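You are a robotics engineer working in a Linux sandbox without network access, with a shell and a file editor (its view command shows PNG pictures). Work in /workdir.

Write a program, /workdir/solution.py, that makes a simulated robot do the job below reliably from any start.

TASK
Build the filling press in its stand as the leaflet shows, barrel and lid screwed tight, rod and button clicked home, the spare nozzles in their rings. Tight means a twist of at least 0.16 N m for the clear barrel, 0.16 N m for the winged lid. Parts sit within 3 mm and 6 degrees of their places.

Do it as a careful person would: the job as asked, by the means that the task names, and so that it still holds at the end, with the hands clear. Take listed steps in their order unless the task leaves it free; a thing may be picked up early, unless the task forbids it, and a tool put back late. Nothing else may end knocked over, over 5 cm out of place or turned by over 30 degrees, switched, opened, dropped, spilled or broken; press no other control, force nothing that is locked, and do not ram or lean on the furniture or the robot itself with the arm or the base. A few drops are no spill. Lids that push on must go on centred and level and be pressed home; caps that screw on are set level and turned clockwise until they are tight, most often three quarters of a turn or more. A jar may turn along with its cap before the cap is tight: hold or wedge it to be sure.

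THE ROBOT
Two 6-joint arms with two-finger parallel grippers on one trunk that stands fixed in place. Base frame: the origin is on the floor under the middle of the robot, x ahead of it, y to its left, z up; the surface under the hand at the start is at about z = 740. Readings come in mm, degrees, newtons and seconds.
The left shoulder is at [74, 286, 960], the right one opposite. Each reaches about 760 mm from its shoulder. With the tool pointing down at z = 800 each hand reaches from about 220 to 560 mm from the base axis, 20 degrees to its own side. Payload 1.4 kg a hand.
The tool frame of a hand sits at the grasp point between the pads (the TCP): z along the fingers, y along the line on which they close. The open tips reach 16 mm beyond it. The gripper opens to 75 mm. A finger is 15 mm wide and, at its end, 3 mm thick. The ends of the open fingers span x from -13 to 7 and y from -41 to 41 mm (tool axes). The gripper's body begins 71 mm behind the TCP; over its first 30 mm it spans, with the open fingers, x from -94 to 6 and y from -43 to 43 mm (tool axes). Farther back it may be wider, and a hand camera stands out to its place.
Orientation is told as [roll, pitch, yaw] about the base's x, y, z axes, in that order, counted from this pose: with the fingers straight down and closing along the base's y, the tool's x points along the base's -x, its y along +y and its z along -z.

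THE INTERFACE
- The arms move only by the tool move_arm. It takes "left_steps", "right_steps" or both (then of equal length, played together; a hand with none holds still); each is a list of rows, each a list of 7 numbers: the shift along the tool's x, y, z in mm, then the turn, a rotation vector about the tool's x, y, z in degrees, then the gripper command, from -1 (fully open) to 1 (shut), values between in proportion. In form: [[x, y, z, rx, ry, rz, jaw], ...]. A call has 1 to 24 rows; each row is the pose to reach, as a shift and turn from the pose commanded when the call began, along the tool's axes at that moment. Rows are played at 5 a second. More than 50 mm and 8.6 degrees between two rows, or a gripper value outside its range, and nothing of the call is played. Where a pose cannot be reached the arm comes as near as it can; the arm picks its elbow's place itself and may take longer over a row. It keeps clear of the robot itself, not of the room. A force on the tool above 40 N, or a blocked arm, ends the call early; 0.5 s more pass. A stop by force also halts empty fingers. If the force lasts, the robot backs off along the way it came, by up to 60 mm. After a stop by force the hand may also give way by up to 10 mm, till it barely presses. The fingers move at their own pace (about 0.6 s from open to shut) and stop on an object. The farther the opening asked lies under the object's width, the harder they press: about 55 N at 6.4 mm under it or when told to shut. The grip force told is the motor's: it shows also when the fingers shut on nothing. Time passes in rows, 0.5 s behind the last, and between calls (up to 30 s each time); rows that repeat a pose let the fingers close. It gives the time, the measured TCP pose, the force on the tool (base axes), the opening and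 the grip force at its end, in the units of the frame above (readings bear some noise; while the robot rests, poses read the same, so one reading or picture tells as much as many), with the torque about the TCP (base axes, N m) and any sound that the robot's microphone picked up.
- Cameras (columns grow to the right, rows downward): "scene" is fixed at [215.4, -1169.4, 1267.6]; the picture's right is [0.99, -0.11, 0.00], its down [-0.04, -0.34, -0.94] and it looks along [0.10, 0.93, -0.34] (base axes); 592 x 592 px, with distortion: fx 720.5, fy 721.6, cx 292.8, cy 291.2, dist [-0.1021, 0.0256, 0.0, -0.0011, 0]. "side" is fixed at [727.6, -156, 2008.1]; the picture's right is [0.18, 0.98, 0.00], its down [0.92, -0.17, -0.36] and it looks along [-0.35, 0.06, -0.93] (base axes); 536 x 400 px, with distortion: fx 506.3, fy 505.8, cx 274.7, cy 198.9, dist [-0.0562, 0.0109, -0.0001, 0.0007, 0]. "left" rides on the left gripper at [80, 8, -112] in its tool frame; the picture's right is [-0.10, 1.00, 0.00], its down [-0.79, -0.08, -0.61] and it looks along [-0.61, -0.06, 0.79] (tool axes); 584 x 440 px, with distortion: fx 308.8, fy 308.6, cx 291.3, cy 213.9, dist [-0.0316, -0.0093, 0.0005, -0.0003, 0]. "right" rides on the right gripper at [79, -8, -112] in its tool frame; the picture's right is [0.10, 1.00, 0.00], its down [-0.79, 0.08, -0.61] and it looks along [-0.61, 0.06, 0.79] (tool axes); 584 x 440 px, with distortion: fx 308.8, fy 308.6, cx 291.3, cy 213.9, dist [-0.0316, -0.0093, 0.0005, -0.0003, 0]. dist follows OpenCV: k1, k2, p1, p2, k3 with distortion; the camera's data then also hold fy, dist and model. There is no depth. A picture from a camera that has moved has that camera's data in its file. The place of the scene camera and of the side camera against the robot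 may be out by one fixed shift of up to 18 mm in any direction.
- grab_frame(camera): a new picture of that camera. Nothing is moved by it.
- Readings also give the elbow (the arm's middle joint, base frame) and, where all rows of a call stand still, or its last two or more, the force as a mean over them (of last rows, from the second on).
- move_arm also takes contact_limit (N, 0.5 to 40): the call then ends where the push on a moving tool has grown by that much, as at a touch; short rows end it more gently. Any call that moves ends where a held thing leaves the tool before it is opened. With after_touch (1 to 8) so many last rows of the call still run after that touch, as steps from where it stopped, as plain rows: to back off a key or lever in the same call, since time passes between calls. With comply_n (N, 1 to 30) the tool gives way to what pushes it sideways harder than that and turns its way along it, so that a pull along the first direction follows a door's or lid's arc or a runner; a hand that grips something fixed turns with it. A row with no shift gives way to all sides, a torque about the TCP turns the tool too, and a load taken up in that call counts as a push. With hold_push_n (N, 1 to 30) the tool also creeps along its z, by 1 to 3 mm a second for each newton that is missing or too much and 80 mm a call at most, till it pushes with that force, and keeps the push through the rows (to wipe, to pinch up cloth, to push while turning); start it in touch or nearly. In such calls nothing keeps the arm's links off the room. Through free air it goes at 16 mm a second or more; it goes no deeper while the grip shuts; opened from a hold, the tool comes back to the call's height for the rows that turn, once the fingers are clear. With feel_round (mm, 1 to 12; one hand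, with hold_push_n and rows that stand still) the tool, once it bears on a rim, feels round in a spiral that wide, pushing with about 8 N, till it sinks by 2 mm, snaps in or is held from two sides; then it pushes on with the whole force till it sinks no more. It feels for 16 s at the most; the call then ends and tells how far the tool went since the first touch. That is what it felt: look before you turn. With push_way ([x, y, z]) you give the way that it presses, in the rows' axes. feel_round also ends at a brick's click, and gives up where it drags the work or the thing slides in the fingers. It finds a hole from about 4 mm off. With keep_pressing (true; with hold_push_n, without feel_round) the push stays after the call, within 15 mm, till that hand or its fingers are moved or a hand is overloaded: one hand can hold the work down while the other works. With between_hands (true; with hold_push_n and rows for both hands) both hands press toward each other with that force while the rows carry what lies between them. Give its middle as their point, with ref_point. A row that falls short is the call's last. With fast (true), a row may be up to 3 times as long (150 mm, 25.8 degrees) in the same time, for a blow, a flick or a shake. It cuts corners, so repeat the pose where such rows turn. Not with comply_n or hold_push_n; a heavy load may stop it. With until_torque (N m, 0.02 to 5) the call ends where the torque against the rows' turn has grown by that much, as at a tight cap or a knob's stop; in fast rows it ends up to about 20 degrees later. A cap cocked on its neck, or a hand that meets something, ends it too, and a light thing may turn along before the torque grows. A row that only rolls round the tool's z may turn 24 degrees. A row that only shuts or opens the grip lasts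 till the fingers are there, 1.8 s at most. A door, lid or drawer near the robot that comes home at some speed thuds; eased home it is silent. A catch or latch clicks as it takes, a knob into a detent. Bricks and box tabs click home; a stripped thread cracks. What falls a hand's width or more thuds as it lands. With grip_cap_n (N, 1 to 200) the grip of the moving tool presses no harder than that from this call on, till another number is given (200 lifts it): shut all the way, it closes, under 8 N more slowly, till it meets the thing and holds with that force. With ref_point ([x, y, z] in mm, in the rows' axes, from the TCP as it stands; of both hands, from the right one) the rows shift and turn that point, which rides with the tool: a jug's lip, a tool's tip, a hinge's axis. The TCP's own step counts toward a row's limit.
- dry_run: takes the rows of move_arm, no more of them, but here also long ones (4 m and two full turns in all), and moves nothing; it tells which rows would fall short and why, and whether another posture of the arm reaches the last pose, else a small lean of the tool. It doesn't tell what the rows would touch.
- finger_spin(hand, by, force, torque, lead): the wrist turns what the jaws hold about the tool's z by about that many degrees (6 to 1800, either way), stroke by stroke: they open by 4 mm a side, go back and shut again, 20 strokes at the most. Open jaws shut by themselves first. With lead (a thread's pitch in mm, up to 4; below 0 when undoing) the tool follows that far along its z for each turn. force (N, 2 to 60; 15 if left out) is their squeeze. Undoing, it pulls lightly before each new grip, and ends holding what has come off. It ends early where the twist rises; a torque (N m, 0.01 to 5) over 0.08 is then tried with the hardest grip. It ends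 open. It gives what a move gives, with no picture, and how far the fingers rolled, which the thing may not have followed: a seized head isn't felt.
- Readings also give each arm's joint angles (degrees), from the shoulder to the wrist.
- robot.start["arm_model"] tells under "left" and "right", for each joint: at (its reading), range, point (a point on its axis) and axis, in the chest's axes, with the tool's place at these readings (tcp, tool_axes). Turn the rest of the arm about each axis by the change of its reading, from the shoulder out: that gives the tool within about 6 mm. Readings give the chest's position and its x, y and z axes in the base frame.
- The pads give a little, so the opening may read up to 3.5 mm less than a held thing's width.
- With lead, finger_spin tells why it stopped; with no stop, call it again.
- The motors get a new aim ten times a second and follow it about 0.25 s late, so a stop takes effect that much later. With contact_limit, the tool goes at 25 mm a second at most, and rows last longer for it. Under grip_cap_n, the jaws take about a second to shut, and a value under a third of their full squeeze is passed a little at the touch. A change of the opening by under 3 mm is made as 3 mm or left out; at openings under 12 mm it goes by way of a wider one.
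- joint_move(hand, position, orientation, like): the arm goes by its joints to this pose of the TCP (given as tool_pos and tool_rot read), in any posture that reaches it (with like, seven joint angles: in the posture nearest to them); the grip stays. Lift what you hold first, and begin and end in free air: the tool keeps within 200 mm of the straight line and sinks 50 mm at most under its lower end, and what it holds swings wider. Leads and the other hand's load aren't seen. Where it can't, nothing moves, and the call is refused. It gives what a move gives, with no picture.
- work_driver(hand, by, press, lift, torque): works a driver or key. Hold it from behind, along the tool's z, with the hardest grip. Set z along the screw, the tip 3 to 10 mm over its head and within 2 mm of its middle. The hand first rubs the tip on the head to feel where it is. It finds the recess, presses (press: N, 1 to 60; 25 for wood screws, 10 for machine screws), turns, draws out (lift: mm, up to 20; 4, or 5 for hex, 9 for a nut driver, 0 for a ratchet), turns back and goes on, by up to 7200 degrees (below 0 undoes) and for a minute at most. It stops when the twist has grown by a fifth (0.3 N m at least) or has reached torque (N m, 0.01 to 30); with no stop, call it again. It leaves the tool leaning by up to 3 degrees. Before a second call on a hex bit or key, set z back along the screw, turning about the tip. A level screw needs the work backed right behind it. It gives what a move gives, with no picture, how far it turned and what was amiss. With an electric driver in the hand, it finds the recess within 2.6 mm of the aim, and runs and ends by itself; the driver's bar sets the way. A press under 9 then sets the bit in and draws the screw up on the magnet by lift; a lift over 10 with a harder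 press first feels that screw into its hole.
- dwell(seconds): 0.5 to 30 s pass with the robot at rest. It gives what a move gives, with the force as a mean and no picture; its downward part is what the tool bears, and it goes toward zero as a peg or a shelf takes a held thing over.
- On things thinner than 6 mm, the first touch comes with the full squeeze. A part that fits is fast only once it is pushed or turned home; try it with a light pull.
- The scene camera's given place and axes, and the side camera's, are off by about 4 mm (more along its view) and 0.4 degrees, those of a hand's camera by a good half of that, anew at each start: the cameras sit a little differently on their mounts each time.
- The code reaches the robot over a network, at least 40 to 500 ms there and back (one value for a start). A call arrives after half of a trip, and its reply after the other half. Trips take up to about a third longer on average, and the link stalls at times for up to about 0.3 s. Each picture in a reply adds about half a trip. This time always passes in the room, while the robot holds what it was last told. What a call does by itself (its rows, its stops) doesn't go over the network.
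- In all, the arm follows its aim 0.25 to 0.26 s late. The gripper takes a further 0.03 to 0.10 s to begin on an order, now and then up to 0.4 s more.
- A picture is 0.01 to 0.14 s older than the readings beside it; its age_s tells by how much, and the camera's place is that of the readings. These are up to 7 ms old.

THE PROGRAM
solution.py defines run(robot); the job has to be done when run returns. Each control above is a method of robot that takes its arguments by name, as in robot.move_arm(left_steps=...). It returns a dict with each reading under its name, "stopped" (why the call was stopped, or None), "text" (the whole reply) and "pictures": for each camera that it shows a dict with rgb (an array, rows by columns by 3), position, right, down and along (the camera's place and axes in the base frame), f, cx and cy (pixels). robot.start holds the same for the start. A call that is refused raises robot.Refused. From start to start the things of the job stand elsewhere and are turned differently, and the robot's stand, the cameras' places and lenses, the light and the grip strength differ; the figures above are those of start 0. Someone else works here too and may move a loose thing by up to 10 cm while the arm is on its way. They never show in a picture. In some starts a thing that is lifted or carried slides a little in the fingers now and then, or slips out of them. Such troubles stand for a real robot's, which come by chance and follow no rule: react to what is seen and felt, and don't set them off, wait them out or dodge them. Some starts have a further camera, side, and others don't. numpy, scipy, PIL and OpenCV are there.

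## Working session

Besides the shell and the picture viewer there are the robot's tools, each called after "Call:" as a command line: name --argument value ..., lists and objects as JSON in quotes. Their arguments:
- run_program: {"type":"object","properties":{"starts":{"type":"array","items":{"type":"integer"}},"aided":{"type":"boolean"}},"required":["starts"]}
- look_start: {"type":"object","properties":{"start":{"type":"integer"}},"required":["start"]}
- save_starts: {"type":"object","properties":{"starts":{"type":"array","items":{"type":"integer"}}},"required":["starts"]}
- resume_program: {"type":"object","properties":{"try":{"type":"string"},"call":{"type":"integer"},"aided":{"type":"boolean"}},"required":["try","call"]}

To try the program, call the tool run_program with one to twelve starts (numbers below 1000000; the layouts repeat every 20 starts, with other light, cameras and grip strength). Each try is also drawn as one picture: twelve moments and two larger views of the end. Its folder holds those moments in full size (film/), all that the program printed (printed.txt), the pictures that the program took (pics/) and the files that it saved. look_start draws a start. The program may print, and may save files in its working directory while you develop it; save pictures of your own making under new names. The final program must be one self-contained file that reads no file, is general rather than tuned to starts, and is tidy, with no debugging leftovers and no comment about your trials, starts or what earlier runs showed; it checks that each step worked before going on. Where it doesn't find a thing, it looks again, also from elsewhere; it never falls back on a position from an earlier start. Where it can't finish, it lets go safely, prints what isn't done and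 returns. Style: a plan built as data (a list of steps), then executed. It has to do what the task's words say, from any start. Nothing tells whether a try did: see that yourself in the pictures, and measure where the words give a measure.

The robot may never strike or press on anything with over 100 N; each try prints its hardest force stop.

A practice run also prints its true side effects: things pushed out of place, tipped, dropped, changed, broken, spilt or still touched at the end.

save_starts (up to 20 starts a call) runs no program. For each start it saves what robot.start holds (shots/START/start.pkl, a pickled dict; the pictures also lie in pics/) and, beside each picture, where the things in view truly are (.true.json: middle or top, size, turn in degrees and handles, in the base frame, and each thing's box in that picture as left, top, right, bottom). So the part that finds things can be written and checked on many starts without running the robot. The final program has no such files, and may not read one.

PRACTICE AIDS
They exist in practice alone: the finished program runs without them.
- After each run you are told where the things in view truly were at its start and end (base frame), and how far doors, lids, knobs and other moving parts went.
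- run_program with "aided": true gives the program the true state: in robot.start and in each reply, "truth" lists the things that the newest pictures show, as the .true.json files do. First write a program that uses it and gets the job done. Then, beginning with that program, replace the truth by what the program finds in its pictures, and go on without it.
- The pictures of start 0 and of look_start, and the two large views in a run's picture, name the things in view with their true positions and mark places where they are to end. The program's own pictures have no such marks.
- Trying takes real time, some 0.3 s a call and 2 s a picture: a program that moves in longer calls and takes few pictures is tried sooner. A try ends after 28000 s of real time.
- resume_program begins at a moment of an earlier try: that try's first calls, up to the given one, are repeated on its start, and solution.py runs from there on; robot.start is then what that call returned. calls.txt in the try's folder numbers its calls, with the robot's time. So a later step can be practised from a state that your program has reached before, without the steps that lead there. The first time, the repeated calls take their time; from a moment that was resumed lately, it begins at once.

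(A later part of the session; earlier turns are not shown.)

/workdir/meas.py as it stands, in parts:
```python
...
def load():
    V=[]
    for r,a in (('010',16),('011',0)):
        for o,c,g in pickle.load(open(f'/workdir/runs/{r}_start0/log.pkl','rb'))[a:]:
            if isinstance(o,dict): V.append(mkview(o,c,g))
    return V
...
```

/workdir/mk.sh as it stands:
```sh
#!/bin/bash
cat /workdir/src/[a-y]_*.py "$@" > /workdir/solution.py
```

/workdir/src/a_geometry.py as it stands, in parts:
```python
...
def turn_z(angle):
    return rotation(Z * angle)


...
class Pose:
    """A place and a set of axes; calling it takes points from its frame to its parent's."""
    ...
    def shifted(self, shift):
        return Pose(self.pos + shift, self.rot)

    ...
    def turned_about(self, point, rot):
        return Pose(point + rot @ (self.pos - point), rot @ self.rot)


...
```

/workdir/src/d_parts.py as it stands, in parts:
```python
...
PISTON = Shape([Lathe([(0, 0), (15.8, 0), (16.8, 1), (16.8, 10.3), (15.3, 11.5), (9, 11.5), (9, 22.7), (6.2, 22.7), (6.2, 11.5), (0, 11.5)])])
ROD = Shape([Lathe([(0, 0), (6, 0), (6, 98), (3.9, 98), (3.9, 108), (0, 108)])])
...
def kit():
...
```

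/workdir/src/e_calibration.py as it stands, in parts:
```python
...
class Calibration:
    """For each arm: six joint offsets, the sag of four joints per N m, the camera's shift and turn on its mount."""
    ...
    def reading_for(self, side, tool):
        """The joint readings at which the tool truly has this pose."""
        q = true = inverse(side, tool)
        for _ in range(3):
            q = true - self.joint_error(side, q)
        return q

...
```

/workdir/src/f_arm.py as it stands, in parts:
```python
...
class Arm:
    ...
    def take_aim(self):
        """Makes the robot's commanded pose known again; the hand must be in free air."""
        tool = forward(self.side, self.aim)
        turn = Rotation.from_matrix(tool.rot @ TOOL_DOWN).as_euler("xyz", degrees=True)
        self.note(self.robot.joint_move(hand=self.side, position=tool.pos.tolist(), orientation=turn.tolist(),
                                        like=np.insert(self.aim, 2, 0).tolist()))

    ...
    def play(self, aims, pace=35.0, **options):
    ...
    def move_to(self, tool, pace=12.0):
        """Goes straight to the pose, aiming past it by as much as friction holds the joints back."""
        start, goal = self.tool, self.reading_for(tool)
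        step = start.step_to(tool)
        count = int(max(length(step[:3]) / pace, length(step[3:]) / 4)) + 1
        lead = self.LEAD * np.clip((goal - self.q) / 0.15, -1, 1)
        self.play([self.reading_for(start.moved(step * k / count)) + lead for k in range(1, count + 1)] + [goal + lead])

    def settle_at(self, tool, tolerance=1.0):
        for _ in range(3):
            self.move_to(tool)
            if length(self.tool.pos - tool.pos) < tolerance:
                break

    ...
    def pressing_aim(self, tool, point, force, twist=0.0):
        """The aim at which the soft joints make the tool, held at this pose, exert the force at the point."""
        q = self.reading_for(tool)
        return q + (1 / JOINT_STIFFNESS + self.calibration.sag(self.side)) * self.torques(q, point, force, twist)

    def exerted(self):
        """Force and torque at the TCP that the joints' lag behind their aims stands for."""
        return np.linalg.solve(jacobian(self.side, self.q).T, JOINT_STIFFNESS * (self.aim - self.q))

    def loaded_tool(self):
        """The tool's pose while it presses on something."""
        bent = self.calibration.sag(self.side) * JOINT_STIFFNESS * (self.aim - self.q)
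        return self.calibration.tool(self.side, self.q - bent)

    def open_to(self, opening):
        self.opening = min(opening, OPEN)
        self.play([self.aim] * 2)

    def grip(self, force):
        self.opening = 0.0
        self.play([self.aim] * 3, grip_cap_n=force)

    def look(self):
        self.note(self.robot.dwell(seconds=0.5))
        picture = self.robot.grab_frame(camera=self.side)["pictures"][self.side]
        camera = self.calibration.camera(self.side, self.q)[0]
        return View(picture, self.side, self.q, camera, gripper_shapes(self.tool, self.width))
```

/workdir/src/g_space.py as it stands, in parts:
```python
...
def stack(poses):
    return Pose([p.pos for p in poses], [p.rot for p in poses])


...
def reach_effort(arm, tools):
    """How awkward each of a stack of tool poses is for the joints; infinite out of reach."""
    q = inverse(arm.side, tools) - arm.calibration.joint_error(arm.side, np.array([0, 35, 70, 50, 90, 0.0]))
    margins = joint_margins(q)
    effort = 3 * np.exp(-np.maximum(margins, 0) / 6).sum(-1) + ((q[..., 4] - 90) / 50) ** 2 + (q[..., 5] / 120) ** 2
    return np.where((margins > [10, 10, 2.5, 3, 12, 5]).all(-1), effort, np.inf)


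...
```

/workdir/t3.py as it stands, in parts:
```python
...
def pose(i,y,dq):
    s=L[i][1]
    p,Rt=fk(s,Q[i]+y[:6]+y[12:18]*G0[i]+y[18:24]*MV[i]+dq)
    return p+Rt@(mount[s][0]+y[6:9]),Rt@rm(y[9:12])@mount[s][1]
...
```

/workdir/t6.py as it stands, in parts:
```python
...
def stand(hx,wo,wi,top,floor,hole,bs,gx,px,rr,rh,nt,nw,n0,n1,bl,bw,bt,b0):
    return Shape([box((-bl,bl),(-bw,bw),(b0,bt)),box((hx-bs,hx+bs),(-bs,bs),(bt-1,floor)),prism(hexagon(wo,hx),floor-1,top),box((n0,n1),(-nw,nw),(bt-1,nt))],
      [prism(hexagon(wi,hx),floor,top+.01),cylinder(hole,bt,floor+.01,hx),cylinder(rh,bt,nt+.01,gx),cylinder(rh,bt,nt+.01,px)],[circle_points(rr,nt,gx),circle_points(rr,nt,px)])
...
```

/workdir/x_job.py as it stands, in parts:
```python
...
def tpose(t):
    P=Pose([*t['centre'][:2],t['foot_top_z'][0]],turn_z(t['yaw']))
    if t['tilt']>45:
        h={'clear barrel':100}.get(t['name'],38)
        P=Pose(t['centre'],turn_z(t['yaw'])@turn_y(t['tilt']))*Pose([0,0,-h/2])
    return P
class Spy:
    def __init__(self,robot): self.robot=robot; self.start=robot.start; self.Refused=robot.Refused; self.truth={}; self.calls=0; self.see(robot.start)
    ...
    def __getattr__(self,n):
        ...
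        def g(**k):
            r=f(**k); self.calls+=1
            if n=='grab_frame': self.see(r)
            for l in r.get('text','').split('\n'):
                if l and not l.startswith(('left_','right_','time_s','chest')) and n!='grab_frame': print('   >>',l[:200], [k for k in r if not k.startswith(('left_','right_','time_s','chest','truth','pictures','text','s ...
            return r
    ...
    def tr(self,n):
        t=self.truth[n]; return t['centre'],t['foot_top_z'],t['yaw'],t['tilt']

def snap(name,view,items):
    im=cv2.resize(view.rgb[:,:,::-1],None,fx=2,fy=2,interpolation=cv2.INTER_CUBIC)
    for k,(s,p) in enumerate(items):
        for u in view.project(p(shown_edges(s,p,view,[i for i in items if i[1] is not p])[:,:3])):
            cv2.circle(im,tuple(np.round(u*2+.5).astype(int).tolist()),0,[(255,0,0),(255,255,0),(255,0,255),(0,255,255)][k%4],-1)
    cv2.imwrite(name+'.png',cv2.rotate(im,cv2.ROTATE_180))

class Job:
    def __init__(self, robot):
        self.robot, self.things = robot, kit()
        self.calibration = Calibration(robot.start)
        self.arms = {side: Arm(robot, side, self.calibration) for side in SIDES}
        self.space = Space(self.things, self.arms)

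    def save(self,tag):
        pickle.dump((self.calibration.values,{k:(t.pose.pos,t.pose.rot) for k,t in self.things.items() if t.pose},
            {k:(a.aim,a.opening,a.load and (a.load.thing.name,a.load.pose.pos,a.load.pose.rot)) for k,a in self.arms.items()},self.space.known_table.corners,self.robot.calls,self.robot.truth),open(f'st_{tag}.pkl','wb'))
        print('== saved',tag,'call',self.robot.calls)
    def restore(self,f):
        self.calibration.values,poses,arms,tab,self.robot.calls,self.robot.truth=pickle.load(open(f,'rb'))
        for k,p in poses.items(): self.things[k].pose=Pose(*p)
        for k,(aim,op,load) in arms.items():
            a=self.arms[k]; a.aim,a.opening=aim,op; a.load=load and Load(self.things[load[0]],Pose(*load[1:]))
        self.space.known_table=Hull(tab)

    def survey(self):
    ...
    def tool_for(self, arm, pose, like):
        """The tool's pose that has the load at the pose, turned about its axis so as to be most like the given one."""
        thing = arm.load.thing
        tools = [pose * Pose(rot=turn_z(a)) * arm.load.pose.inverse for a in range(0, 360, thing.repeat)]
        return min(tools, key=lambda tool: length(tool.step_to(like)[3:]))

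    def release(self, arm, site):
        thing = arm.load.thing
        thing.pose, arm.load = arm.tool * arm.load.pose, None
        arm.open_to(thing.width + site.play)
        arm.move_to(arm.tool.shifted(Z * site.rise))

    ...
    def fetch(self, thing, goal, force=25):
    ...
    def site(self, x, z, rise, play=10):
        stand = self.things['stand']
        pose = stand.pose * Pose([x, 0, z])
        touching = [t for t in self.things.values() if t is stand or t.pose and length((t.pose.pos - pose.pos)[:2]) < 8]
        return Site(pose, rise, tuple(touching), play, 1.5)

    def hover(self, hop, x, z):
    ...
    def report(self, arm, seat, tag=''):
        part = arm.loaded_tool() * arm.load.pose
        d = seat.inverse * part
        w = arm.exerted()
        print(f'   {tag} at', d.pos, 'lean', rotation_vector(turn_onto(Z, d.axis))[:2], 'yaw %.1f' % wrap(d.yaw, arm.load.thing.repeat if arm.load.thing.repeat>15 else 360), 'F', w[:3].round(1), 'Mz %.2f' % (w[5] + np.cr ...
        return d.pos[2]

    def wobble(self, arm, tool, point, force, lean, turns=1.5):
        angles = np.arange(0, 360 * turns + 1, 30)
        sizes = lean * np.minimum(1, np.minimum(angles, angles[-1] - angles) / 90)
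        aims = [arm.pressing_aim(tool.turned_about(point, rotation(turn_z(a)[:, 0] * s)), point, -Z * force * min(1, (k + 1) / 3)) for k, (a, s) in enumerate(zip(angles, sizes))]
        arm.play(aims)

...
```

```bash
cd /workdir && grep -v "joints allow" runs/015_start0/printed.txt; sed -i "s/if l and not l.startswith(('left_','right_','time_s','chest')) and/if l and not l.startswith(('left_','right_','time_s','chest','left joints','right joints')) and/" x_job.py; ls runs/015_start0
```

```text
sift 2601
stand 20 [1.13 8.67 0.24]; green nozzle 17 [ 0.84 -1.58  0.36]; pink nozzle 7 [0.34 0.08 1.35]; yellow nozzle 8 [ 1.31 -0.26  1.31]; ring 7 [ 0.03 -2.   -0.56]; piston 16 [ 0.24 -1.75  4.76]; rod 4 [-0.7  -1.17  2.18]; lid 4 [-0.43 -3.25 -0.03]; button 12 [ 0.58 -1.5   1.29]; 
== saved survey call 76
hop green nozzle 0.6 left tilt 15 [425.47 104.3  782.8 ] -> [446.62 -30.42 802.8 ] goal
  pick green nozzle left match 0.79 167 [ 0.51  0.18 -0.09 -0.04  0.02  0.05]
   at [-0.79 -0.19 -0.12  0.14  0.09 -0.08]
   width 25.9
   in hand 0.83 151 [-0.31 -1.23 -0.09  0.85  0.74 -1.09]
   in hand 0.79 145 [ 0.67  0.09 -0.62  0.06  0.58 -0.07]
  stand 0.85 1143 [-1.    0.67  0.63 -0.12  0.2   0.06]
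   green nozzle at [0.59 0.61 0.43] lean [ 0.07 -0.1 ] yaw -179.9 F [-0.8  0.8 -2.2] Mz -0.04
   truth ([448.0, -29.0, 779.0], [760.0, 798.0], -96.0, 0) seat [447.   -30.65 760.61]
hop pink nozzle 0.9 left tilt 8 [250.26 192.47 782.33] -> [452.19  10.82 802.33] goal
  pick pink nozzle left match 0.82 160 [ 2.38 -0.24  1.1  -0.03  0.03 -0.01]
   at [-0.19 -0.22  0.5   0.1  -0.03  0.11]
   width 25.5
   in hand 0.88 141 [ 0.22 -0.99 -1.33  0.63 -0.25 -0.41]
   in hand 0.92 143 [ 0.11  0.26  0.3  -0.26  0.27  0.17]
  stand 0.79 830 [ 0.01  2.09  0.92 -0.13  0.17 -0.17]
   pink nozzle at [ 0.27 -0.07  0.16] lean [-0.09 -0.14] yaw -105.0 F [-1.4  1.6 -2.1] Mz -0.05
   truth ([451.0, 12.0, 779.0], [760.0, 798.0], -22.0, 0) seat [452.37  12.54 760.79]
== saved nozzles call 115
hop ring 0.3 right tilt 0 [ 353.96 -227.63  762.5 ] -> [442.6  -89.26 806.5 ] goal
  pick ring right match 0.95 389 [ 2.68  1.95  0.11 -0.    0.04  0.02]
   at [-1.34  0.16 -0.28 -0.17  0.4   0.12]
   width 49.4
   in hand 0.97 370 [-2.38  0.85 -0.5  -0.11 -0.22 -0.14]
   in hand 0.94 371 [-0.07  0.04  0.13 -0.11 -0.03  0.  ]
  stand 0.81 765 [-0.25  0.44 -0.51 -0.03  0.11  0.17]
   over at [-0.28 -0.14 10.5 ] lean [0.05 0.14] yaw 0.2 F [-8.9 -5.  -0.5] Mz 0.11
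== saved ring_over call 131
   touch at [-0.54  1.92  5.72] lean [0.27 0.09] yaw 0.2 F [ 1.3  0.7 -2.4] Mz -0.08
   wobbled at [ 0.43 -1.08  0.19] lean [ 0.12 -0.07] yaw -0.0 F [-6.7 -3.6 -2.5] Mz 0.07
   down at [ 0.62 -0.32 -0.35] lean [0.1  0.09] yaw 0.1 F [-7.8 -4.7 -3.8] Mz 0.08
([442.0, -88.0, 791.0], [784.0, 799.0], -96.0, 0) [442.   -89.62 783.53] 84.41300184195823
== saved ring call 139
hop yellow nozzle 1.2 left tilt 22 [356.65 189.69 783.03] -> [440.23 -87.89 816.03] goal
  pick yellow nozzle left match 0.92 168 [ 0.99 -0.72  0.18 -0.04  0.01  0.01]
   at [ 1.04 -0.03  0.49 -0.1  -0.04  0.15]
   width 25.3
   in hand 0.86 141 [-0.01 -1.02  0.7   0.41  0.32 -0.78]
   in hand 0.77 142 [ 0.55  0.52 -0.26 -0.32  0.74  0.62]
  stand 0.88 534 [-1.85  0.82  0.3  -0.1   0.29  0.03]
   yellow nozzle at [ 1.72  1.11 -3.89] lean [ 0.35 -0.34] yaw -89.9 F [-3.   2.4 -1.4] Mz 0.09
   truth ([441.0, -89.0, 782.0], [763.0, 801.0], -5.0, 0) seat [440.35 -89.19 773.42]
== saved yellow call 159
hop barrel 4.2 right tilt 45 [ 502.94 -281.48  767.78] -> [ 329.46 -262.24  804.14] relay
  pick barrel right match 0.7 412 [ 4.07 -0.49 -0.51 -0.    0.04  0.13]
   at [ 0.92  0.25  0.72  0.03 -0.11 -0.07]
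   width 40.0
   in hand 0.75 456 [ 0.59  0.8   1.24 -0.02  0.26 -0.18]
   in hand 0.72 456 [ 0.3   0.07  0.22 -0.    0.19 -0.  ]
  set down [-1.14 -1.26  0.   -0.33  0.51  0.01]
hop barrel 0.2 right tilt 8 [ 327.92 -271.76  805.83] -> [441.7  -90.33 852.83] goal
  pick barrel right match 0.77 456 [ 0.72 -1.21  1.41 -0.01  0.39 -0.06]
   at [-1.33  0.22 -0.12  0.03  0.19  0.09]
   width 40.0
   in hand 0.83 426 [-0.47  0.84  0.85 -0.05  0.22  0.02]
   in hand 0.79 427 [-0.05 -0.07  0.08  0.05 -0.01 -0.04]
  stand 0.73 1068 [-0.25  1.39 -0.52 -0.01  0.02  0.1 ]
   over at [-0.17  0.51 16.96] lean [0.13 0.17] yaw -150.0 F [ 0.2 -0.3  0.5] Mz 0.00
== saved barrel_over call 193
   touch at [-1.55 -0.67  6.46] lean [0.1  0.15] yaw -150.1 F [-1.2 -0.1 -0.9] Mz -0.00
   wobbled at [-0.11 -0.23  7.12] lean [0.08 0.28] yaw -150.0 F [-3.5 -2.2 -2.8] Mz -0.01
([441.0, -88.0, 843.0], [793.0, 893.0], 114.0, 0) [441.87 -88.68 786.49]
== saved barrel call 197
calls.txt
film
film.png
held_barrel169.png
held_barrel187.png
held_green85.png
held_pink105.png
held_ring125.png
held_yellow149.png
hover_barrel.png
hover_green.png
hover_pink.png
hover_ring.png
hover_yellow.png
pics
printed.txt
solution.py
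st_barrel.pkl
st_barrel_over.pkl
st_nozzles.pkl
st_ring.pkl
st_ring_over.pkl
st_survey.pkl
st_yellow.pkl
survey.pkl
```

```bash
cd /workdir && python3 - <<'E'
s=open('x_job.py').read()
s=s.replace("""    if t['tilt']>45:""","""    if t['name']=='press stand': P=P*Pose([10,0,0])
    if t['tilt']>45:""")
open('x_job.py','w').write(s)
E
cat > x_run.py <<'E'
def run(robot):
    robot=Spy(robot); j=Job(robot); j.restore('/workdir/runs/015_start0/st_barrel.pkl')
    arm=j.arms['right']; seat=j.things['stand'].pose*Pose([-51,0,47]); barrel=j.things['barrel']
    part=arm.loaded_tool()*arm.load.pose; point=part.pos.copy(); seat=Pose([*point[:2],786.49],seat.rot)
    tool=arm.loaded_tool(); total=0
    def ok(t): return np.isfinite(reach_effort(arm,stack([t]))[0])
    for stroke in range(6):
        a=0
        while ok(tool.turned_about(point,turn_z(-a-20))) and a<200:
            a+=20; total+=20
            dz=(arm.loaded_tool().pos-tool.pos)[2]
            t=tool.turned_about(point,turn_z(-a)).shifted(Z*dz)
            arm.play([arm.pressing_aim(tool.turned_about(point,turn_z(-a+k)).shifted(Z*dz),point,-Z*4) for k in (15,10,5,0)])
            j.report(arm,seat,f'{total}')
            w=arm.exerted(); mz=w[5]+np.cross((arm.tool.pos-point)/1000,w[:3])[2]
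            print('      ',arm.reply['right_torque'],(arm.aim-arm.q).round(1),robot.tr('barrel'))
            if mz<-0.9: return
        arm.play([arm.q]); t=arm.tool; load=arm.load
        arm.open_to(52); arm.look(); print('open',robot.tr('barrel'))
        b=0
        while ok(t.turned_about(point,turn_z(b+20))) and b<140: b+=20
        arm.play([arm.reading_for(t.turned_about(point,turn_z(k))) for k in range(5,b+1,5)])
        arm.settle_at(t.turned_about(point,turn_z(b)))
        arm.grip(25); arm.look(); print('shut',robot.tr('barrel')); tool=arm.tool
E
./mk.sh x_job.py x_run.py; tail -3 runs/015_start0/calls.txt
```

```text
195 292.1 s move_arm
196 293.2 s dwell
197 293.3 s grab_frame
```

Call:
resume_program --try "015_start0" --call 197 --aided true

```text
start 0: the program crashed; ended at 293 s after 0 calls; force stops 0; side effects: fp barrel is still touched; picture: runs/016_start0/film.png
truly, at the start (base frame, mm): press stand middle [446.0, -48.0, 765.0], turned 84.0 degrees; nozzle ring middle [353.0, -226.0, 747.0], turned -128.0 degrees; pink nozzle middle [250.0, 192.0, 759.0], turned -4.0 degrees; yellow nozzle middle [358.0, 189.0, 759.0], turned 24.0 degrees; green nozzle middle [426.0, 105.0, 759.0], turned -93.0 degrees; piston middle [510.0, -185.0, 751.0], turned -85.0 degrees; clear barrel middle [517.0, -280.0, 760.0], turned -174.0 degrees; plunger rod middle [227.0, -50.0, 798.0], turned -103.0 degrees; winged lid middle [230.0, -279.0, 751.0], turned 124.0 degrees; thumb button middle [329.0, -7.0, 752.0], turned 128.0 degrees; drying block middle [242.0, 14.0, 756.0], turned -103.0 degrees; green felt pen middle [347.0, 364.0, 758.0], turned -90.0 degrees; leaflet middle [689.0, 11.0, 873.0], turned -76.0 degrees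; pen rest middle [347.0, 359.0, 749.0], turned -90.0 degrees; thumb nut middle [422.0, 370.0, 747.0], turned -90.0 degrees; crank handle middle [247.0, 410.0, 756.0], turned -90.0 degrees
truly, at the end (base frame, mm): press stand middle [446.0, -48.0, 765.0], turned 84.0 degrees; nozzle ring middle [441.0, -88.0, 792.0], turned -96.0 degrees; pink nozzle middle [451.0, 12.0, 779.0], turned -22.0 degrees; yellow nozzle middle [441.0, -88.0, 782.0], turned -1.0 degrees; green nozzle middle [448.0, -29.0, 779.0], turned -96.0 degrees; piston middle [510.0, -185.0, 751.0], turned -85.0 degrees; clear barrel middle [441.0, -88.0, 843.0], turned 114.0 degrees; plunger rod middle [227.0, -50.0, 798.0], turned -103.0 degrees; winged lid middle [230.0, -279.0, 751.0], turned 124.0 degrees; thumb button middle [329.0, -7.0, 752.0], turned 128.0 degrees; drying block middle [242.0, 14.0, 756.0], turned -103.0 degrees; crank handle middle [247.0, 410.0, 756.0], turned -90.0 degrees; rubber chuck middle [247.0, 475.0, 750.0], turned -90.0 degrees; small wheel middle [327.0, 475.0, 754.0], turned -90.0 degrees; leaflet middle [689.0, 11.0, 873.0], turned -76.0 degrees; green felt pen middle [347.0, 364.0, 758.0], turned -90.0 degrees
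Traceback (most recent call last):
  File "solution.py", line 1276, in run
    robot=Spy(robot); j=Job(robot); j.restore('/workdir/runs/015_start0/st_barrel.pkl')
                        ~~~^^^^^^^
  File "solution.py", line 1098, in __init__
    self.calibration = Calibration(robot.start)
                       ~~~~~~~~~~~^^^^^^^^^^^^^
  File "solution.py", line 629, in __init__
    picture = start["pictures"][side]
              ~~~~~~~~~~~~~~~~~^^^^^^
KeyError: 'left'
```

```bash
cd /workdir && python3 - <<'E'
s=open('x_job.py').read()
s=s.replace("""    def __init__(self, robot):
        self.robot, self.things = robot, kit()
        self.calibration = Calibration(robot.start)""","""    def __init__(self, robot, f=None):
        self.robot, self.things = robot, kit()
        self.calibration = Calibration(pickle.load(open(f,'rb'))[1] if f else robot.start)""")
open('x_job.py','w').write(s)
s=open('x_run.py').read()
s=s.replace("Job(robot)","Job(robot,'/workdir/runs/015_start0/survey.pkl')")
open('x_run.py','w').write(s)
E
./mk.sh x_job.py x_run.py
```

```text
(no output)
```

Call:
resume_program --try "015_start0" --call 197 --aided true

```text
start 0: the program ran to its end; ended at 445 s after 105 calls; force stops 0; side effects: fp barrel is still touched; picture: runs/017_start0/film.png
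truly, at the start (base frame, mm): press stand middle [446.0, -48.0, 765.0], turned 84.0 degrees; nozzle ring middle [353.0, -226.0, 747.0], turned -128.0 degrees; pink nozzle middle [250.0, 192.0, 759.0], turned -4.0 degrees; yellow nozzle middle [358.0, 189.0, 759.0], turned 24.0 degrees; green nozzle middle [426.0, 105.0, 759.0], turned -93.0 degrees; piston middle [510.0, -185.0, 751.0], turned -85.0 degrees; clear barrel middle [517.0, -280.0, 760.0], turned -174.0 degrees; plunger rod middle [227.0, -50.0, 798.0], turned -103.0 degrees; winged lid middle [230.0, -279.0, 751.0], turned 124.0 degrees; thumb button middle [329.0, -7.0, 752.0], turned 128.0 degrees; drying block middle [242.0, 14.0, 756.0], turned -103.0 degrees; green felt pen middle [347.0, 364.0, 758.0], turned -90.0 degrees; leaflet middle [689.0, 11.0, 873.0], turned -76.0 degrees; pen rest middle [347.0, 359.0, 749.0], turned -90.0 degrees; thumb nut middle [422.0, 370.0, 747.0], turned -90.0 degrees; crank handle middle [247.0, 410.0, 756.0], turned -90.0 degrees
truly, at the end (base frame, mm): press stand middle [447.0, -49.0, 765.0], turned 82.0 degrees; nozzle ring middle [441.0, -88.0, 792.0], turned -100.0 degrees; pink nozzle middle [455.0, 11.0, 779.0], turned -24.0 degrees; yellow nozzle middle [442.0, -89.0, 782.0], turned -26.0 degrees; green nozzle middle [450.0, -29.0, 779.0], turned -98.0 degrees; piston middle [510.0, -185.0, 751.0], turned -85.0 degrees; clear barrel middle [441.0, -88.0, 837.0], turned 110.0 degrees; plunger rod middle [227.0, -50.0, 798.0], turned -103.0 degrees; winged lid middle [230.0, -279.0, 751.0], turned 124.0 degrees; thumb button middle [329.0, -7.0, 752.0], turned 128.0 degrees; drying block middle [242.0, 14.0, 756.0], turned -103.0 degrees; crank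 handle middle [247.0, 410.0, 756.0], turned -90.0 degrees; rubber chuck middle [247.0, 475.0, 750.0], turned -90.0 degrees; small wheel middle [327.0, 475.0, 754.0], turned -90.0 degrees; leaflet middle [689.0, 11.0, 873.0], turned -76.0 degrees; green felt pen middle [347.0, 364.0, 758.0], turned -90.0 degrees
5  0.5 -3.6] Mz -0.11
       [0.12, -0.02, 0.11] [-0.   1.2  0.6  0.2  0.1  0.6] ([441.0, -87.0, 839.0], [789.0, 890.0], -58.0, 1)
   620 at [-0.28 -5.81 -3.12] lean [-1.49 -0.16] yaw 152.7 F [ 5.7  3.3 -2.7] Mz -0.01
       [0.05, -0.01, 0.04] [ 0.1  1.5  0.2  0.6 -0.   0.3] ([441.0, -87.0, 839.0], [789.0, 890.0], -58.0, 1)
   640 at [ 0.17 -4.88 -3.84] lean [-1.45  0.26] yaw 133.0 F [ 3.3  1.1 -2.9] Mz -0.05
       [0.17, -0.05, 0.13] [-0.2  1.3  0.4  0.6 -0.   0.3] ([441.0, -87.0, 839.0], [789.0, 890.0], -58.0, 1)
   660 at [-0.35 -4.93 -3.57] lean [-1.11  0.42] yaw 113.0 F [-4.  -2.4 -4.9] Mz -0.10
       [-0.08, 0.05, 0.15] [-0.1  1.   1.1  0.1  0.2  0.4] ([441.0, -87.0, 839.0], [789.0, 890.0], -58.0, 1)
   680 at [-3.08 -3.82 -4.12] lean [-0.78  0.79] yaw 92.6 F [-2.3 -1.  -4.2] Mz -0.05
       [-0.07, -0.08, 0.06] [0.  1.  0.9 0.2 0.2 0.2] ([441.0, -87.0, 839.0], [789.0, 890.0], -58.0, 1)
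open ([442.0, -88.0, 838.0], [788.0, 888.0], 163.0, 0)
shut ([441.0, -87.0, 838.0], [788.0, 889.0], 164.0, 1)
   700 at [ 3.86 -1.69 -4.13] lean [-0.47 -0.68] yaw -146.1 F [ 2.8  1.4 -3.2] Mz -0.10
       [0.13, 0.05, 0.15] [-0.1  1.3  0.4  0.1 -0.2  0.7] ([441.0, -87.0, 838.0], [788.0, 889.0], 164.0, 1)
   720 at [ 1.58 -4.14 -4.27] lean [-0.85 -0.44] yaw -165.5 F [ 2.3  2.  -3.4] Mz -0.23
       [-0.01, -0.13, 0.14] [ 0.   1.3  0.5  0.1 -0.1  1.4] ([441.0, -87.0, 838.0], [788.0, 889.0], 164.0, 1)
   740 at [ 0.74 -6.48 -4.67] lean [-1.36  0.14] yaw 176.6 F [-2.9 -0.9 -4.3] Mz -0.60
       [-0.03, -0.04, 0.59] [-0.2  1.   0.9  0.2 -0.2  3.3] ([441.0, -87.0, 838.0], [788.0, 889.0], 164.0, 1)
   760 at [-0.85 -5.97 -6.24] lean [-1.35  0.58] yaw 156.2 F [-2.8 -1.1 -3.9] Mz -0.53
       [0.0, -0.06, 0.6] [-0.3  0.9  0.9  0.3 -0.3  2.9] ([441.0, -87.0, 838.0], [788.0, 889.0], 164.0, 1)
   780 at [-2.1  -5.64 -6.91] lean [-1.17  0.79] yaw 135.1 F [-5.3 -2.6 -4.8] Mz -0.35
       [-0.06, 0.05, 0.32] [-0.2  0.9  1.1 -0.  -0.2  1.8] ([441.0, -87.0, 838.0], [788.0, 889.0], 164.0, 1)
   800 at [-2.8  -5.15 -8.22] lean [-1.26  0.94] yaw 115.2 F [-1.2 -0.5 -3.6] Mz -0.36
       [0.04, -0.01, 0.27] [-0.2  1.   0.8  0.5 -0.2  1.9] ([441.0, -87.0, 838.0], [788.0, 889.0], 164.0, 1)
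   820 at [ 1.32 -2.07 -8.39] lean [-0.77  0.29] yaw 96.0 F [-1.4 -1.1 -3.9] Mz -0.48
       [-0.2, 0.06, 0.41] [-0.4  1.1  0.9  0.7  0.5  2.5] ([441.0, -87.0, 838.0], [788.0, 889.0], 164.0, 1)
open ([441.0, -88.0, 837.0], [787.0, 887.0], 109.0, 0)
shut ([441.0, -88.0, 837.0], [787.0, 888.0], 110.0, 1)
```

```bash
cd /workdir && cat runs/017_start0/printed.txt | cut -c1-150 | head -90
```

```text
   20 at [-0.36 -0.81  6.55] lean [0.19 0.34] yaw -169.1 F [-4.1 -1.7 -5. ] Mz -0.18
       [0.07, 0.04, 0.09] [ 0.   1.   1.  -0.3  0.1  0.8] ([441.0, -88.0, 843.0], [793.0, 893.0], 114.0, 0)
   40 at [-0.47 -1.04  6.3 ] lean [0.3 0.5] yaw 170.7 F [-8.9 -4.5 -6.1] Mz -0.19
       [0.11, 0.0, 0.12] [-0.   0.7  1.4 -0.6  0.   0.6] ([441.0, -88.0, 843.0], [793.0, 893.0], 114.0, 0)
   60 at [-0.65 -1.95  6.16] lean [-0.02  0.22] yaw 150.5 F [-1.3 -0.3 -4.2] Mz -0.10
       [0.07, 0.0, 0.1] [0.  1.1 0.8 0.1 0.1 0.5] ([441.0, -88.0, 843.0], [793.0, 893.0], 114.0, 0)
   80 at [-0.31 -2.65  5.76] lean [-0.41  0.23] yaw 130.8 F [ 2.1  1.  -3.2] Mz -0.10
       [-0.06, 0.09, 0.07] [-0.1  1.3  0.5  0.5 -0.1  0.6] ([441.0, -88.0, 843.0], [793.0, 893.0], 114.0, 0)
   100 at [-1.62 -2.5   5.21] lean [-0.1   0.32] yaw 110.4 F [-3.7 -1.6 -4.7] Mz -0.11
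       [-0.11, -0.04, 0.13] [ 0.   1.   1.   0.  -0.1  0.4] ([441.0, -88.0, 843.0], [793.0, 893.0], 114.0, 0)
   120 at [-1.2  -1.73  4.99] lean [-0.29  0.25] yaw 90.7 F [ 0.3  0.1 -3.9] Mz -0.09
       [-0.08, 0.0, 0.08] [-0.1  1.2  0.7  0.3 -0.2  0.5] ([441.0, -88.0, 843.0], [793.0, 893.0], 114.0, 0)
open ([442.0, -88.0, 842.0], [792.0, 892.0], -5.0, 0)
shut ([440.0, -87.0, 843.0], [792.0, 894.0], -3.0, 2)
   140 at [ 0.15 -0.61  5.55] lean [-0.36  0.04] yaw -148.8 F [ 2.4  1.9 -3.2] Mz -0.08
       [0.0, -0.13, 0.09] [ 0.1  1.3  0.4  0.  -0.3  0.6] ([440.0, -87.0, 843.0], [792.0, 894.0], -3.0, 2)
   160 at [ 0.75 -1.23  5.89] lean [-0.44  0.01] yaw -168.8 F [ 2.1  1.6 -3.6] Mz -0.08
       [0.0, 0.06, 0.1] [ 0.1  1.3  0.5 -0.1 -0.1  0.6] ([440.0, -87.0, 843.0], [792.0, 894.0], -3.0, 2)
   180 at [ 0.91 -2.16  5.1 ] lean [-0.73  0.3 ] yaw 171.1 F [ 4.   1.8 -2.8] Mz -0.03
       [0.12, 0.0, 0.06] [-0.1  1.3  0.3  0.3 -0.3  0.3] ([440.0, -87.0, 843.0], [792.0, 894.0], -3.0, 2)
   200 at [ 0.51 -2.92  5.02] lean [-0.77  0.61] yaw 151.4 F [-0.4 -0.8 -4.2] Mz -0.10
       [0.11, -0.05, 0.08] [-0.2  1.2  0.8 -0.  -0.4  0.6] ([440.0, -87.0, 843.0], [792.0, 894.0], -3.0, 2)
   220 at [-0.81 -3.73  4.27] lean [-0.46  0.42] yaw 131.2 F [-1.9 -0.4 -4.1] Mz -0.12
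       [0.01, -0.15, 0.11] [0.1 1.  0.8 0.  0.1 0.6] ([440.0, -87.0, 843.0], [792.0, 894.0], -3.0, 2)
   240 at [-0.83 -4.53  4.71] lean [-0.85  0.17] yaw 111.0 F [ 6.4  3.8 -2.5] Mz -0.05
       [-0.06, 0.13, 0.1] [0.1 1.6 0.2 0.7 0.1 0.4] ([440.0, -87.0, 843.0], [792.0, 894.0], -3.0, 2)
   260 at [-1.16 -3.71  4.07] lean [-0.66  0.56] yaw 91.3 F [ 2.   0.8 -3.2] Mz -0.09
       [-0.08, -0.02, 0.06] [-0.1  1.2  0.5  0.5 -0.1  0.5] ([440.0, -87.0, 843.0], [792.0, 894.0], -3.0, 2)
open ([442.0, -88.0, 841.0], [791.0, 891.0], -142.0, 0)
shut ([440.0, -87.0, 842.0], [791.0, 892.0], -141.0, 2)
   280 at [ 1.71 -2.02  3.15] lean [-0.59 -0.3 ] yaw -148.3 F [ 1.   0.7 -3.5] Mz -0.09
       [0.04, 0.17, 0.12] [-0.   1.2  0.6  0.1 -0.4  0.6] ([440.0, -87.0, 842.0], [791.0, 892.0], -141.0, 2)
   300 at [ 2.16 -1.87  2.75] lean [-0.54 -0.25] yaw -168.4 F [-1.3 -0.8 -4.2] Mz -0.09
       [0.1, -0.02, 0.09] [-0.1  1.1  0.8 -0.2 -0.1  0.4] ([440.0, -87.0, 842.0], [791.0, 892.0], -141.0, 2)
   320 at [ 0.39 -3.92  2.7 ] lean [-0.77 -0.25] yaw 171.8 F [ 0.3  1.1 -3.8] Mz -0.14
       [0.11, 0.02, 0.1] [0.2 1.2 0.6 0.1 0.1 0.8] ([440.0, -87.0, 842.0], [791.0, 892.0], -141.0, 2)
   340 at [-0.08 -4.1   2.1 ] lean [-0.9   0.43] yaw 151.9 F [-4.3 -2.4 -4.8] Mz -0.16
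       [0.12, -0.01, 0.09] [-0.1  0.9  1.  -0.2 -0.2  0.7] ([440.0, -87.0, 842.0], [791.0, 892.0], -141.0, 2)
   360 at [-1.36 -4.64  1.79] lean [-0.94  0.28] yaw 131.5 F [ 0.9  1.1 -3.6] Mz -0.09
       [-0.02, -0.05, 0.12] [0.1 1.2 0.6 0.3 0.1 0.5] ([440.0, -87.0, 842.0], [791.0, 892.0], -141.0, 2)
   380 at [-2.58 -4.31  1.52] lean [-0.84  0.38] yaw 111.6 F [ 2.8  2.5 -3.1] Mz -0.12
       [-0.1, -0.05, 0.08] [0.2 1.3 0.4 0.4 0.2 0.7] ([440.0, -87.0, 842.0], [791.0, 892.0], -141.0, 2)
   400 at [-2.15 -3.84  1.61] lean [-0.75  0.61] yaw 91.6 F [-0.1  0.2 -4. ] Mz -0.10
       [-0.05, 0.06, 0.11] [-0.   1.2  0.7  0.3  0.1  0.5] ([440.0, -87.0, 842.0], [791.0, 892.0], -141.0, 2)
open ([442.0, -88.0, 840.0], [790.0, 890.0], 80.0, 0)
shut ([440.0, -87.0, 841.0], [791.0, 892.0], 81.0, 2)
   420 at [ 2.4  -2.17  0.3 ] lean [-0.61 -0.74] yaw -148.0 F [ 2.3  1.6 -2.9] Mz -0.05
       [0.06, 0.19, 0.14] [ 0.   1.2  0.4  0.3 -0.3  0.4] ([440.0, -87.0, 841.0], [791.0, 892.0], 81.0, 2)
   440 at [ 2.23 -3.24 -0.25] lean [-0.97 -0.54] yaw -167.6 F [ 2.1  1.3 -3.2] Mz -0.10
       [0.07, 0.03, 0.07] [-0.   1.2  0.5  0.3 -0.2  0.7] ([440.0, -87.0, 841.0], [791.0, 892.0], 81.0, 2)
   460 at [ 0.95 -4.27 -0.79] lean [-1.2  -0.13] yaw 172.1 F [ 0.8  0.4 -3.6] Mz -0.06
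       [0.13, -0.03, 0.12] [-0.   1.2  0.6  0.2 -0.3  0.4] ([440.0, -87.0, 841.0], [791.0, 892.0], 81.0, 2)
   480 at [-0.68 -5.68 -0.69] lean [-1.34  0.04] yaw 151.9 F [ 0.5  0.9 -3.8] Mz -0.07
       [0.04, 0.01, 0.0] [ 0.1  1.2  0.6  0.2 -0.1  0.4] ([440.0, -87.0, 841.0], [791.0, 892.0], 81.0, 2)
   500 at [-0.1  -4.81 -0.8 ] lean [-1.37  0.22] yaw 132.2 F [ 2.6  1.3 -3.3] Mz -0.07
       [0.01, 0.15, 0.11] [-0.1  1.3  0.5  0.4  0.   0.4] ([440.0, -87.0, 841.0], [791.0, 892.0], 81.0, 2)
   520 at [-2.02 -5.59 -0.97] lean [-1.26  0.49] yaw 111.9 F [ 1.2  1.2 -3.5] Mz -0.07
       [-0.1, 0.17, 0.02] [0.1 1.2 0.6 0.4 0.1 0.3] ([440.0, -87.0, 841.0], [791.0, 892.0], 81.0, 2)
   540 at [-2.3  -4.28 -1.42] lean [-0.99  0.75] yaw 92.3 F [ 0.4  0.6 -3.6] Mz -0.13
       [-0.14, 0.07, 0.09] [0.  1.2 0.7 0.4 0.1 0.6] ([440.0, -87.0, 841.0], [791.0, 892.0], 81.0, 2)
open ([442.0, -88.0, 839.0], [789.0, 889.0], -58.0, 0)
shut ([441.0, -87.0, 839.0], [789.0, 890.0], -58.0, 1)
   560 at [ 1.87 -2.83 -2.07] lean [-0.49 -0.67] yaw -147.2 F [-0.4  0.4 -4.1] Mz -0.09
       [-0.08, 0.08, 0.1] [ 0.1  1.2  0.7 -0.1 -0.2  0.5] ([441.0, -87.0, 839.0], [789.0, 890.0], -58.0, 1)
   580 at [ 1.8  -3.24 -2.78] lean [-0.8  -0.37] yaw -166.9 F [-0.   0.  -3.7] Mz -0.11
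       [0.08, -0.02, 0.06] [-0.1  1.1  0.7  0.  -0.2  0.7] ([441.0, -87.0, 839.0], [789.0, 890.0], -58.0, 1)
   600 at [ 1.55 -4.48 -3.34] lean [-1.05 -0.38] yaw 173.1 F [ 0.5  0.5 -3.6] Mz -0.11
       [0.12, -0.02, 0.11] [-0.   1.2  0.6  0.2  0.1  0.6] ([441.0, -87.0, 839.0], [789.0, 890.0], -58.0, 1)
   620 at [-0.28 -5.81 -3.12] lean [-1.49 -0.16] yaw 152.7 F [ 5.7  3.3 -2.7] Mz -0.01
       [0.05, -0.01, 0.04] [ 0.1  1.5  0.2  0.6 -0.   0.3] ([441.0, -87.0, 839.0], [789.0, 890.0], -58.0, 1)
   640 at [ 0.17 -4.88 -3.84] lean [-1.45  0.26] yaw 133.0 F [ 3.3  1.1 -2.9] Mz -0.05
       [0.17, -0.05, 0.13] [-0.2  1.3  0.4  0.6 -0.   0.3] ([441.0, -87.0, 839.0], [789.0, 890.0], -58.0, 1)
   660 at [-0.35 -4.93 -3.57] lean [-1.11  0.42] yaw 113.0 F [-4.  -2.4 -4.9] Mz -0.10
       [-0.08, 0.05, 0.15] [-0.1  1.   1.1  0.1  0.2  0.4] ([441.0, -87.0, 839.0], [789.0, 890.0], -58.0, 1)
   680 at [-3.08 -3.82 -4.12] lean [-0.78  0.79] yaw 92.6 F [-2.3 -1.  -4.2] Mz -0.05
       [-0.07, -0.08, 0.06] [0.  1.  0.9 0.2 0.2 0.2] ([441.0, -87.0, 839.0], [789.0, 890.0], -58.0, 1)
open ([442.0, -88.0, 838.0], [788.0, 888.0], 163.0, 0)
shut ([441.0, -87.0, 838.0], [788.0, 889.0], 164.0, 1)
   700 at [ 3.86 -1.69 -4.13] lean [-0.47 -0.68] yaw -146.1 F [ 2.8  1.4 -3.2] Mz -0.10
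       [0.13, 0.05, 0.15] [-0.1  1.3  0.4  0.1 -0.2  0.7] ([441.0, -87.0, 838.0], [788.0, 889.0], 164.0, 1)
   720 at [ 1.58 -4.14 -4.27] lean [-0.85 -0.44] yaw -165.5 F [ 2.3  2.  -3.4] Mz -0.23
       [-0.01, -0.13, 0.14] [ 0.   1.3  0.5  0.1 -0.1  1.4] ([441.0, -87.0, 838.0], [788.0, 889.0], 164.0, 1)
   740 at [ 0.74 -6.48 -4.67] lean [-1.36  0.14] yaw 176.6 F [-2.9 -0.9 -4.3] Mz -0.60
       [-0.03, -0.04, 0.59] [-0.2  1.   0.9  0.2 -0.2  3.3] ([441.0, -87.0, 838.0], [788.0, 889.0], 164.0, 1)
   760 at [-0.85 -5.97 -6.24] lean [-1.35  0.58] yaw 156.2 F [-2.8 -1.1 -3.9] Mz -0.53
       [0.0, -0.06, 0.6] [-0.3  0.9  0.9  0.3 -0.3  2.9] ([441.0, -87.0, 838.0], [788.0, 889.0], 164.0, 1)
   780 at [-2.1  -5.64 -6.91] lean [-1.17  0.79] yaw 135.1 F [-5.3 -2.6 -4.8] Mz -0.35
       [-0.06, 0.05, 0.32] [-0.2  0.9  1.1 -0.  -0.2  1.8] ([441.0, -87.0, 838.0], [788.0, 889.0], 164.0, 1)
   800 at [-2.8  -5.15 -8.22] lean [-1.26  0.94] yaw 115.2 F [-1.2 -0.5 -3.6] Mz -0.36
       [0.04, -0.01, 0.27] [-0.2  1.   0.8  0.5 -0.2  1.9] ([441.0, -87.0, 838.0], [788.0, 889.0], 164.0, 1)
```

```bash
cd /workdir && cat > x_run.py <<'E'
def run(robot):
    robot=Spy(robot); j=Job(robot,'/workdir/runs/015_start0/survey.pkl'); j.restore('/workdir/runs/015_start0/st_barrel.pkl'); robot.calls=302
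    arm=j.arms['right']; arm.aim=arm.q; barrel=j.things['barrel']; stand=j.things['stand']
    arm.open_to(60); arm.load=None; arm.take_aim(); arm.move_to(arm.tool.shifted(Z*60))
    stand.pose=stand.pose.turned_about(stand.pose([-51,0,0]),turn_z(-2)); barrel.pose=stand.pose*Pose([-51,0,47])
    j.save('tight')
    thing=j.things['piston']
    hop=j.fetch(thing,j.site(-51,137,30)); seat=j.hover(hop,-51,137); arm=hop.arm
    tool=j.tool_for(arm,seat,hop.leave)
    arm.settle_at(tool.shifted(Z*15)); j.report(arm,seat,'over')
    arm.move_to(tool,pace=3); j.report(arm,seat,'in')
    arm.open_to(28); arm.look(); print(robot.tr('piston'))
    j.release(arm,hop.target); v=arm.look(); print(robot.tr('piston')); thing.pose=stand.pose*Pose([-51,0,61]); snap('piston',v,[(PISTON,thing.pose)])
    j.save('piston')
    thing=j.things['rod']
    hop=j.fetch(thing,j.site(-51,72.5,85),55); seat=j.hover(hop,-51,72.5); arm=hop.arm
    tool=j.tool_for(arm,seat,hop.leave)
    arm.settle_at(tool.shifted(Z*17)); j.report(arm,seat,'over'); v=arm.look(); snap('rod',v,[(PISTON,j.things['piston'].pose),(ROD,arm.tool*arm.load.pose)]); j.save('rod_over')
    arm.move_to(tool.shifted(Z*8),pace=3); j.report(arm,seat,'touch')
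    j.wobble(arm,tool.shifted(Z*9),seat(Z*9),3,3); j.report(arm,seat,'wobbled'); arm.look(); print(robot.tr('rod'),robot.tr('piston'))
    for f in (6,10,14,18,22,26,30):
        z=(seat.inverse*arm.loaded_tool()*arm.load.pose).pos[2]
        arm.play([arm.pressing_aim(tool.shifted(Z*z),seat.pos,-Z*f)]*2); j.report(arm,seat,f'{f}N'); print(arm.reply['right_ft_force'])
    arm.look(); print(robot.tr('rod'),robot.tr('piston')); j.save('rod_pressed')
E
./mk.sh x_job.py x_run.py; tail -1 runs/017_start0/calls.txt
```

```text
302 445.3 s grab_frame
```

Call:
resume_program --try "017_start0" --call 302 --aided true

```text
start 0: the program ran to its end; ended at 518 s after 55 calls; force stops 0; side effects: fp rod is still touched; picture: runs/018_start0/film.png
truly, at the start (base frame, mm): press stand middle [446.0, -48.0, 765.0], turned 84.0 degrees; nozzle ring middle [353.0, -226.0, 747.0], turned -128.0 degrees; pink nozzle middle [250.0, 192.0, 759.0], turned -4.0 degrees; yellow nozzle middle [358.0, 189.0, 759.0], turned 24.0 degrees; green nozzle middle [426.0, 105.0, 759.0], turned -93.0 degrees; piston middle [510.0, -185.0, 751.0], turned -85.0 degrees; clear barrel middle [517.0, -280.0, 760.0], turned -174.0 degrees; plunger rod middle [227.0, -50.0, 798.0], turned -103.0 degrees; winged lid middle [230.0, -279.0, 751.0], turned 124.0 degrees; thumb button middle [329.0, -7.0, 752.0], turned 128.0 degrees; drying block middle [242.0, 14.0, 756.0], turned -103.0 degrees; green felt pen middle [347.0, 364.0, 758.0], turned -90.0 degrees; leaflet middle [689.0, 11.0, 873.0], turned -76.0 degrees; pen rest middle [347.0, 359.0, 749.0], turned -90.0 degrees; thumb nut middle [422.0, 370.0, 747.0], turned -90.0 degrees; crank handle middle [247.0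, 410.0, 756.0], turned -90.0 degrees
truly, at the end (base frame, mm): press stand middle [447.0, -49.0, 765.0], turned 82.0 degrees; nozzle ring middle [441.0, -88.0, 791.0], turned -98.0 degrees; pink nozzle middle [455.0, 11.0, 779.0], turned -24.0 degrees; green nozzle middle [450.0, -29.0, 779.0], turned -98.0 degrees; piston middle [440.0, -88.0, 812.0], turned -37.0 degrees; clear barrel middle [441.0, -88.0, 837.0], turned 112.0 degrees; plunger rod middle [439.0, -89.0, 867.0], turned 11.0 degrees; winged lid middle [230.0, -279.0, 751.0], turned 124.0 degrees; thumb button middle [329.0, -7.0, 752.0], turned 128.0 degrees; crank handle middle [247.0, 410.0, 756.0], turned -90.0 degrees; rubber chuck middle [247.0, 475.0, 750.0], turned -90.0 degrees; small wheel middle [327.0, 475.0, 754.0], turned -90.0 degrees; drying block middle [242.0, 14.0, 756.0], turned -103.0 degrees; green felt pen middle [347.0, 364.0, 758.0], turned -90.0 degrees; leaflet middle [689.0, 11.0, 873.0], turned -76.0 degrees; drive wheel middle [302.0, 570.0, 753.0], turned -90.0 degrees
== saved tight call 305
hop piston 0.4 right tilt 8 [ 509.84 -186.81  768.83] -> [441.69 -90.31 905.83] goal
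  pick piston right match 0.91 275 [ 1.18 -0.57 -0.07  0.   -0.01 -0.  ]
   at [-0.69  0.57 -0.91  0.05 -0.08 -0.03]
   width 16.9
   in hand 0.88 202 [-0.18  0.79  1.09  0.09  0.07 -0.06]
   in hand 0.85 209 [-0.07  0.04  0.07 -0.03 -0.1   0.02]
  stand 0.81 1130 [-1.21  0.22 -0.53 -0.04 -0.   -0.1 ]
   over at [-0.24 -0.55 15.82] lean [0.05 0.26] yaw -135.2 F [-16.8  -9.2  -7. ] Mz -0.04
   in at [-0.05 -0.35 -1.2 ] lean [-0.11  0.12] yaw -135.1 F [-4.3 -2.6 -0.6] Mz 0.03
([441.0, -88.0, 812.0], [801.0, 824.0], -39.0, 0)
([441.0, -88.0, 812.0], [801.0, 824.0], -39.0, 0)
== saved piston call 326
hop rod 2.2 right tilt 15 [229.66 -50.   839.78] -> [439.2  -87.89 908.28] goal
  pick rod right match 0.74 166 [ 0.62  0.5   0.09 -0.1  -0.02  0.09]
   at [ 0.35 -0.92 -0.56 -0.04  0.13 -0.03]
   width 10.8
   in hand 0.92 143 [-2.43  0.74  0.7   0.01 -0.49  0.07]
   in hand 0.87 140 [ 2.72  0.24 -0.91 -0.16  1.19 -0.18]
  stand 0.76 1245 [ 1.02 -2.02 -0.3   0.02  0.02 -0.3 ]
   over at [ 0.35  1.87 13.95] lean [0.41 0.09] yaw -60.0 F [-1.3 -1.7  1.6] Mz 0.23
== saved rod_over call 344
   touch at [-0.48  2.54  6.55] lean [0.5  0.23] yaw -59.8 F [-1.8 -2.3 -1.7] Mz 0.30
   wobbled at [1.78 3.21 1.15] lean [ 1.3  -0.17] yaw -60.0 F [-5.3 -3.8 -2.4] Mz 0.57
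([439.0, -88.0, 868.0], [814.0, 922.0], 16.0, 0) ([440.0, -88.0, 812.0], [801.0, 824.0], -35.0, 0)
   6N at [2.02 3.38 0.28] lean [ 1.03 -0.41] yaw -60.0 F [-5.1 -4.2 -8.4] Mz 0.65
[2.9, 3.5, 9.0]
   10N at [ 0.16  2.72 -0.14] lean [ 0.77 -0.09] yaw -60.1 F [ -3.4  -2.8 -11.8] Mz 0.45
[-2.9, -1.7, 9.2]
   >> heard: snap ["right joints allow a turn about the tool's z of", 'heard']
   14N at [ 0.72  1.91 -0.71] lean [ 0.46 -0.24] yaw -60.0 F [ -0.3  -0.1 -14.4] Mz 0.04
[3.6, 3.8, 15.5]
   18N at [-0.05  1.1  -0.51] lean [ 0.13 -0.24] yaw -60.0 F [  3.5   3.3 -17.2] Mz -0.48
[0.5, 1.1, 19.1]
   22N at [-1.44  1.71 -0.93] lean [0.5 0.4] yaw -60.0 F [ -4.   -3.5 -23.8] Mz 0.53
[-0.5, -1.8, 21.3]
   26N at [-2.15  3.21 -3.29] lean [0.47 0.68] yaw -59.7 F [  1.1   0.3 -25.4] Mz -0.14
[0.6, -0.1, 24.7]
   30N at [-4.53  3.41 -7.28] lean [0.61 0.97] yaw -59.9 F [  1.5   1.3 -28.6] Mz -0.26
[1.1, 0.0, 27.1]
([439.0, -89.0, 867.0], [813.0, 921.0], 11.0, 1) ([440.0, -88.0, 812.0], [800.0, 824.0], -37.0, 1)
== saved rod_pressed call 357
```

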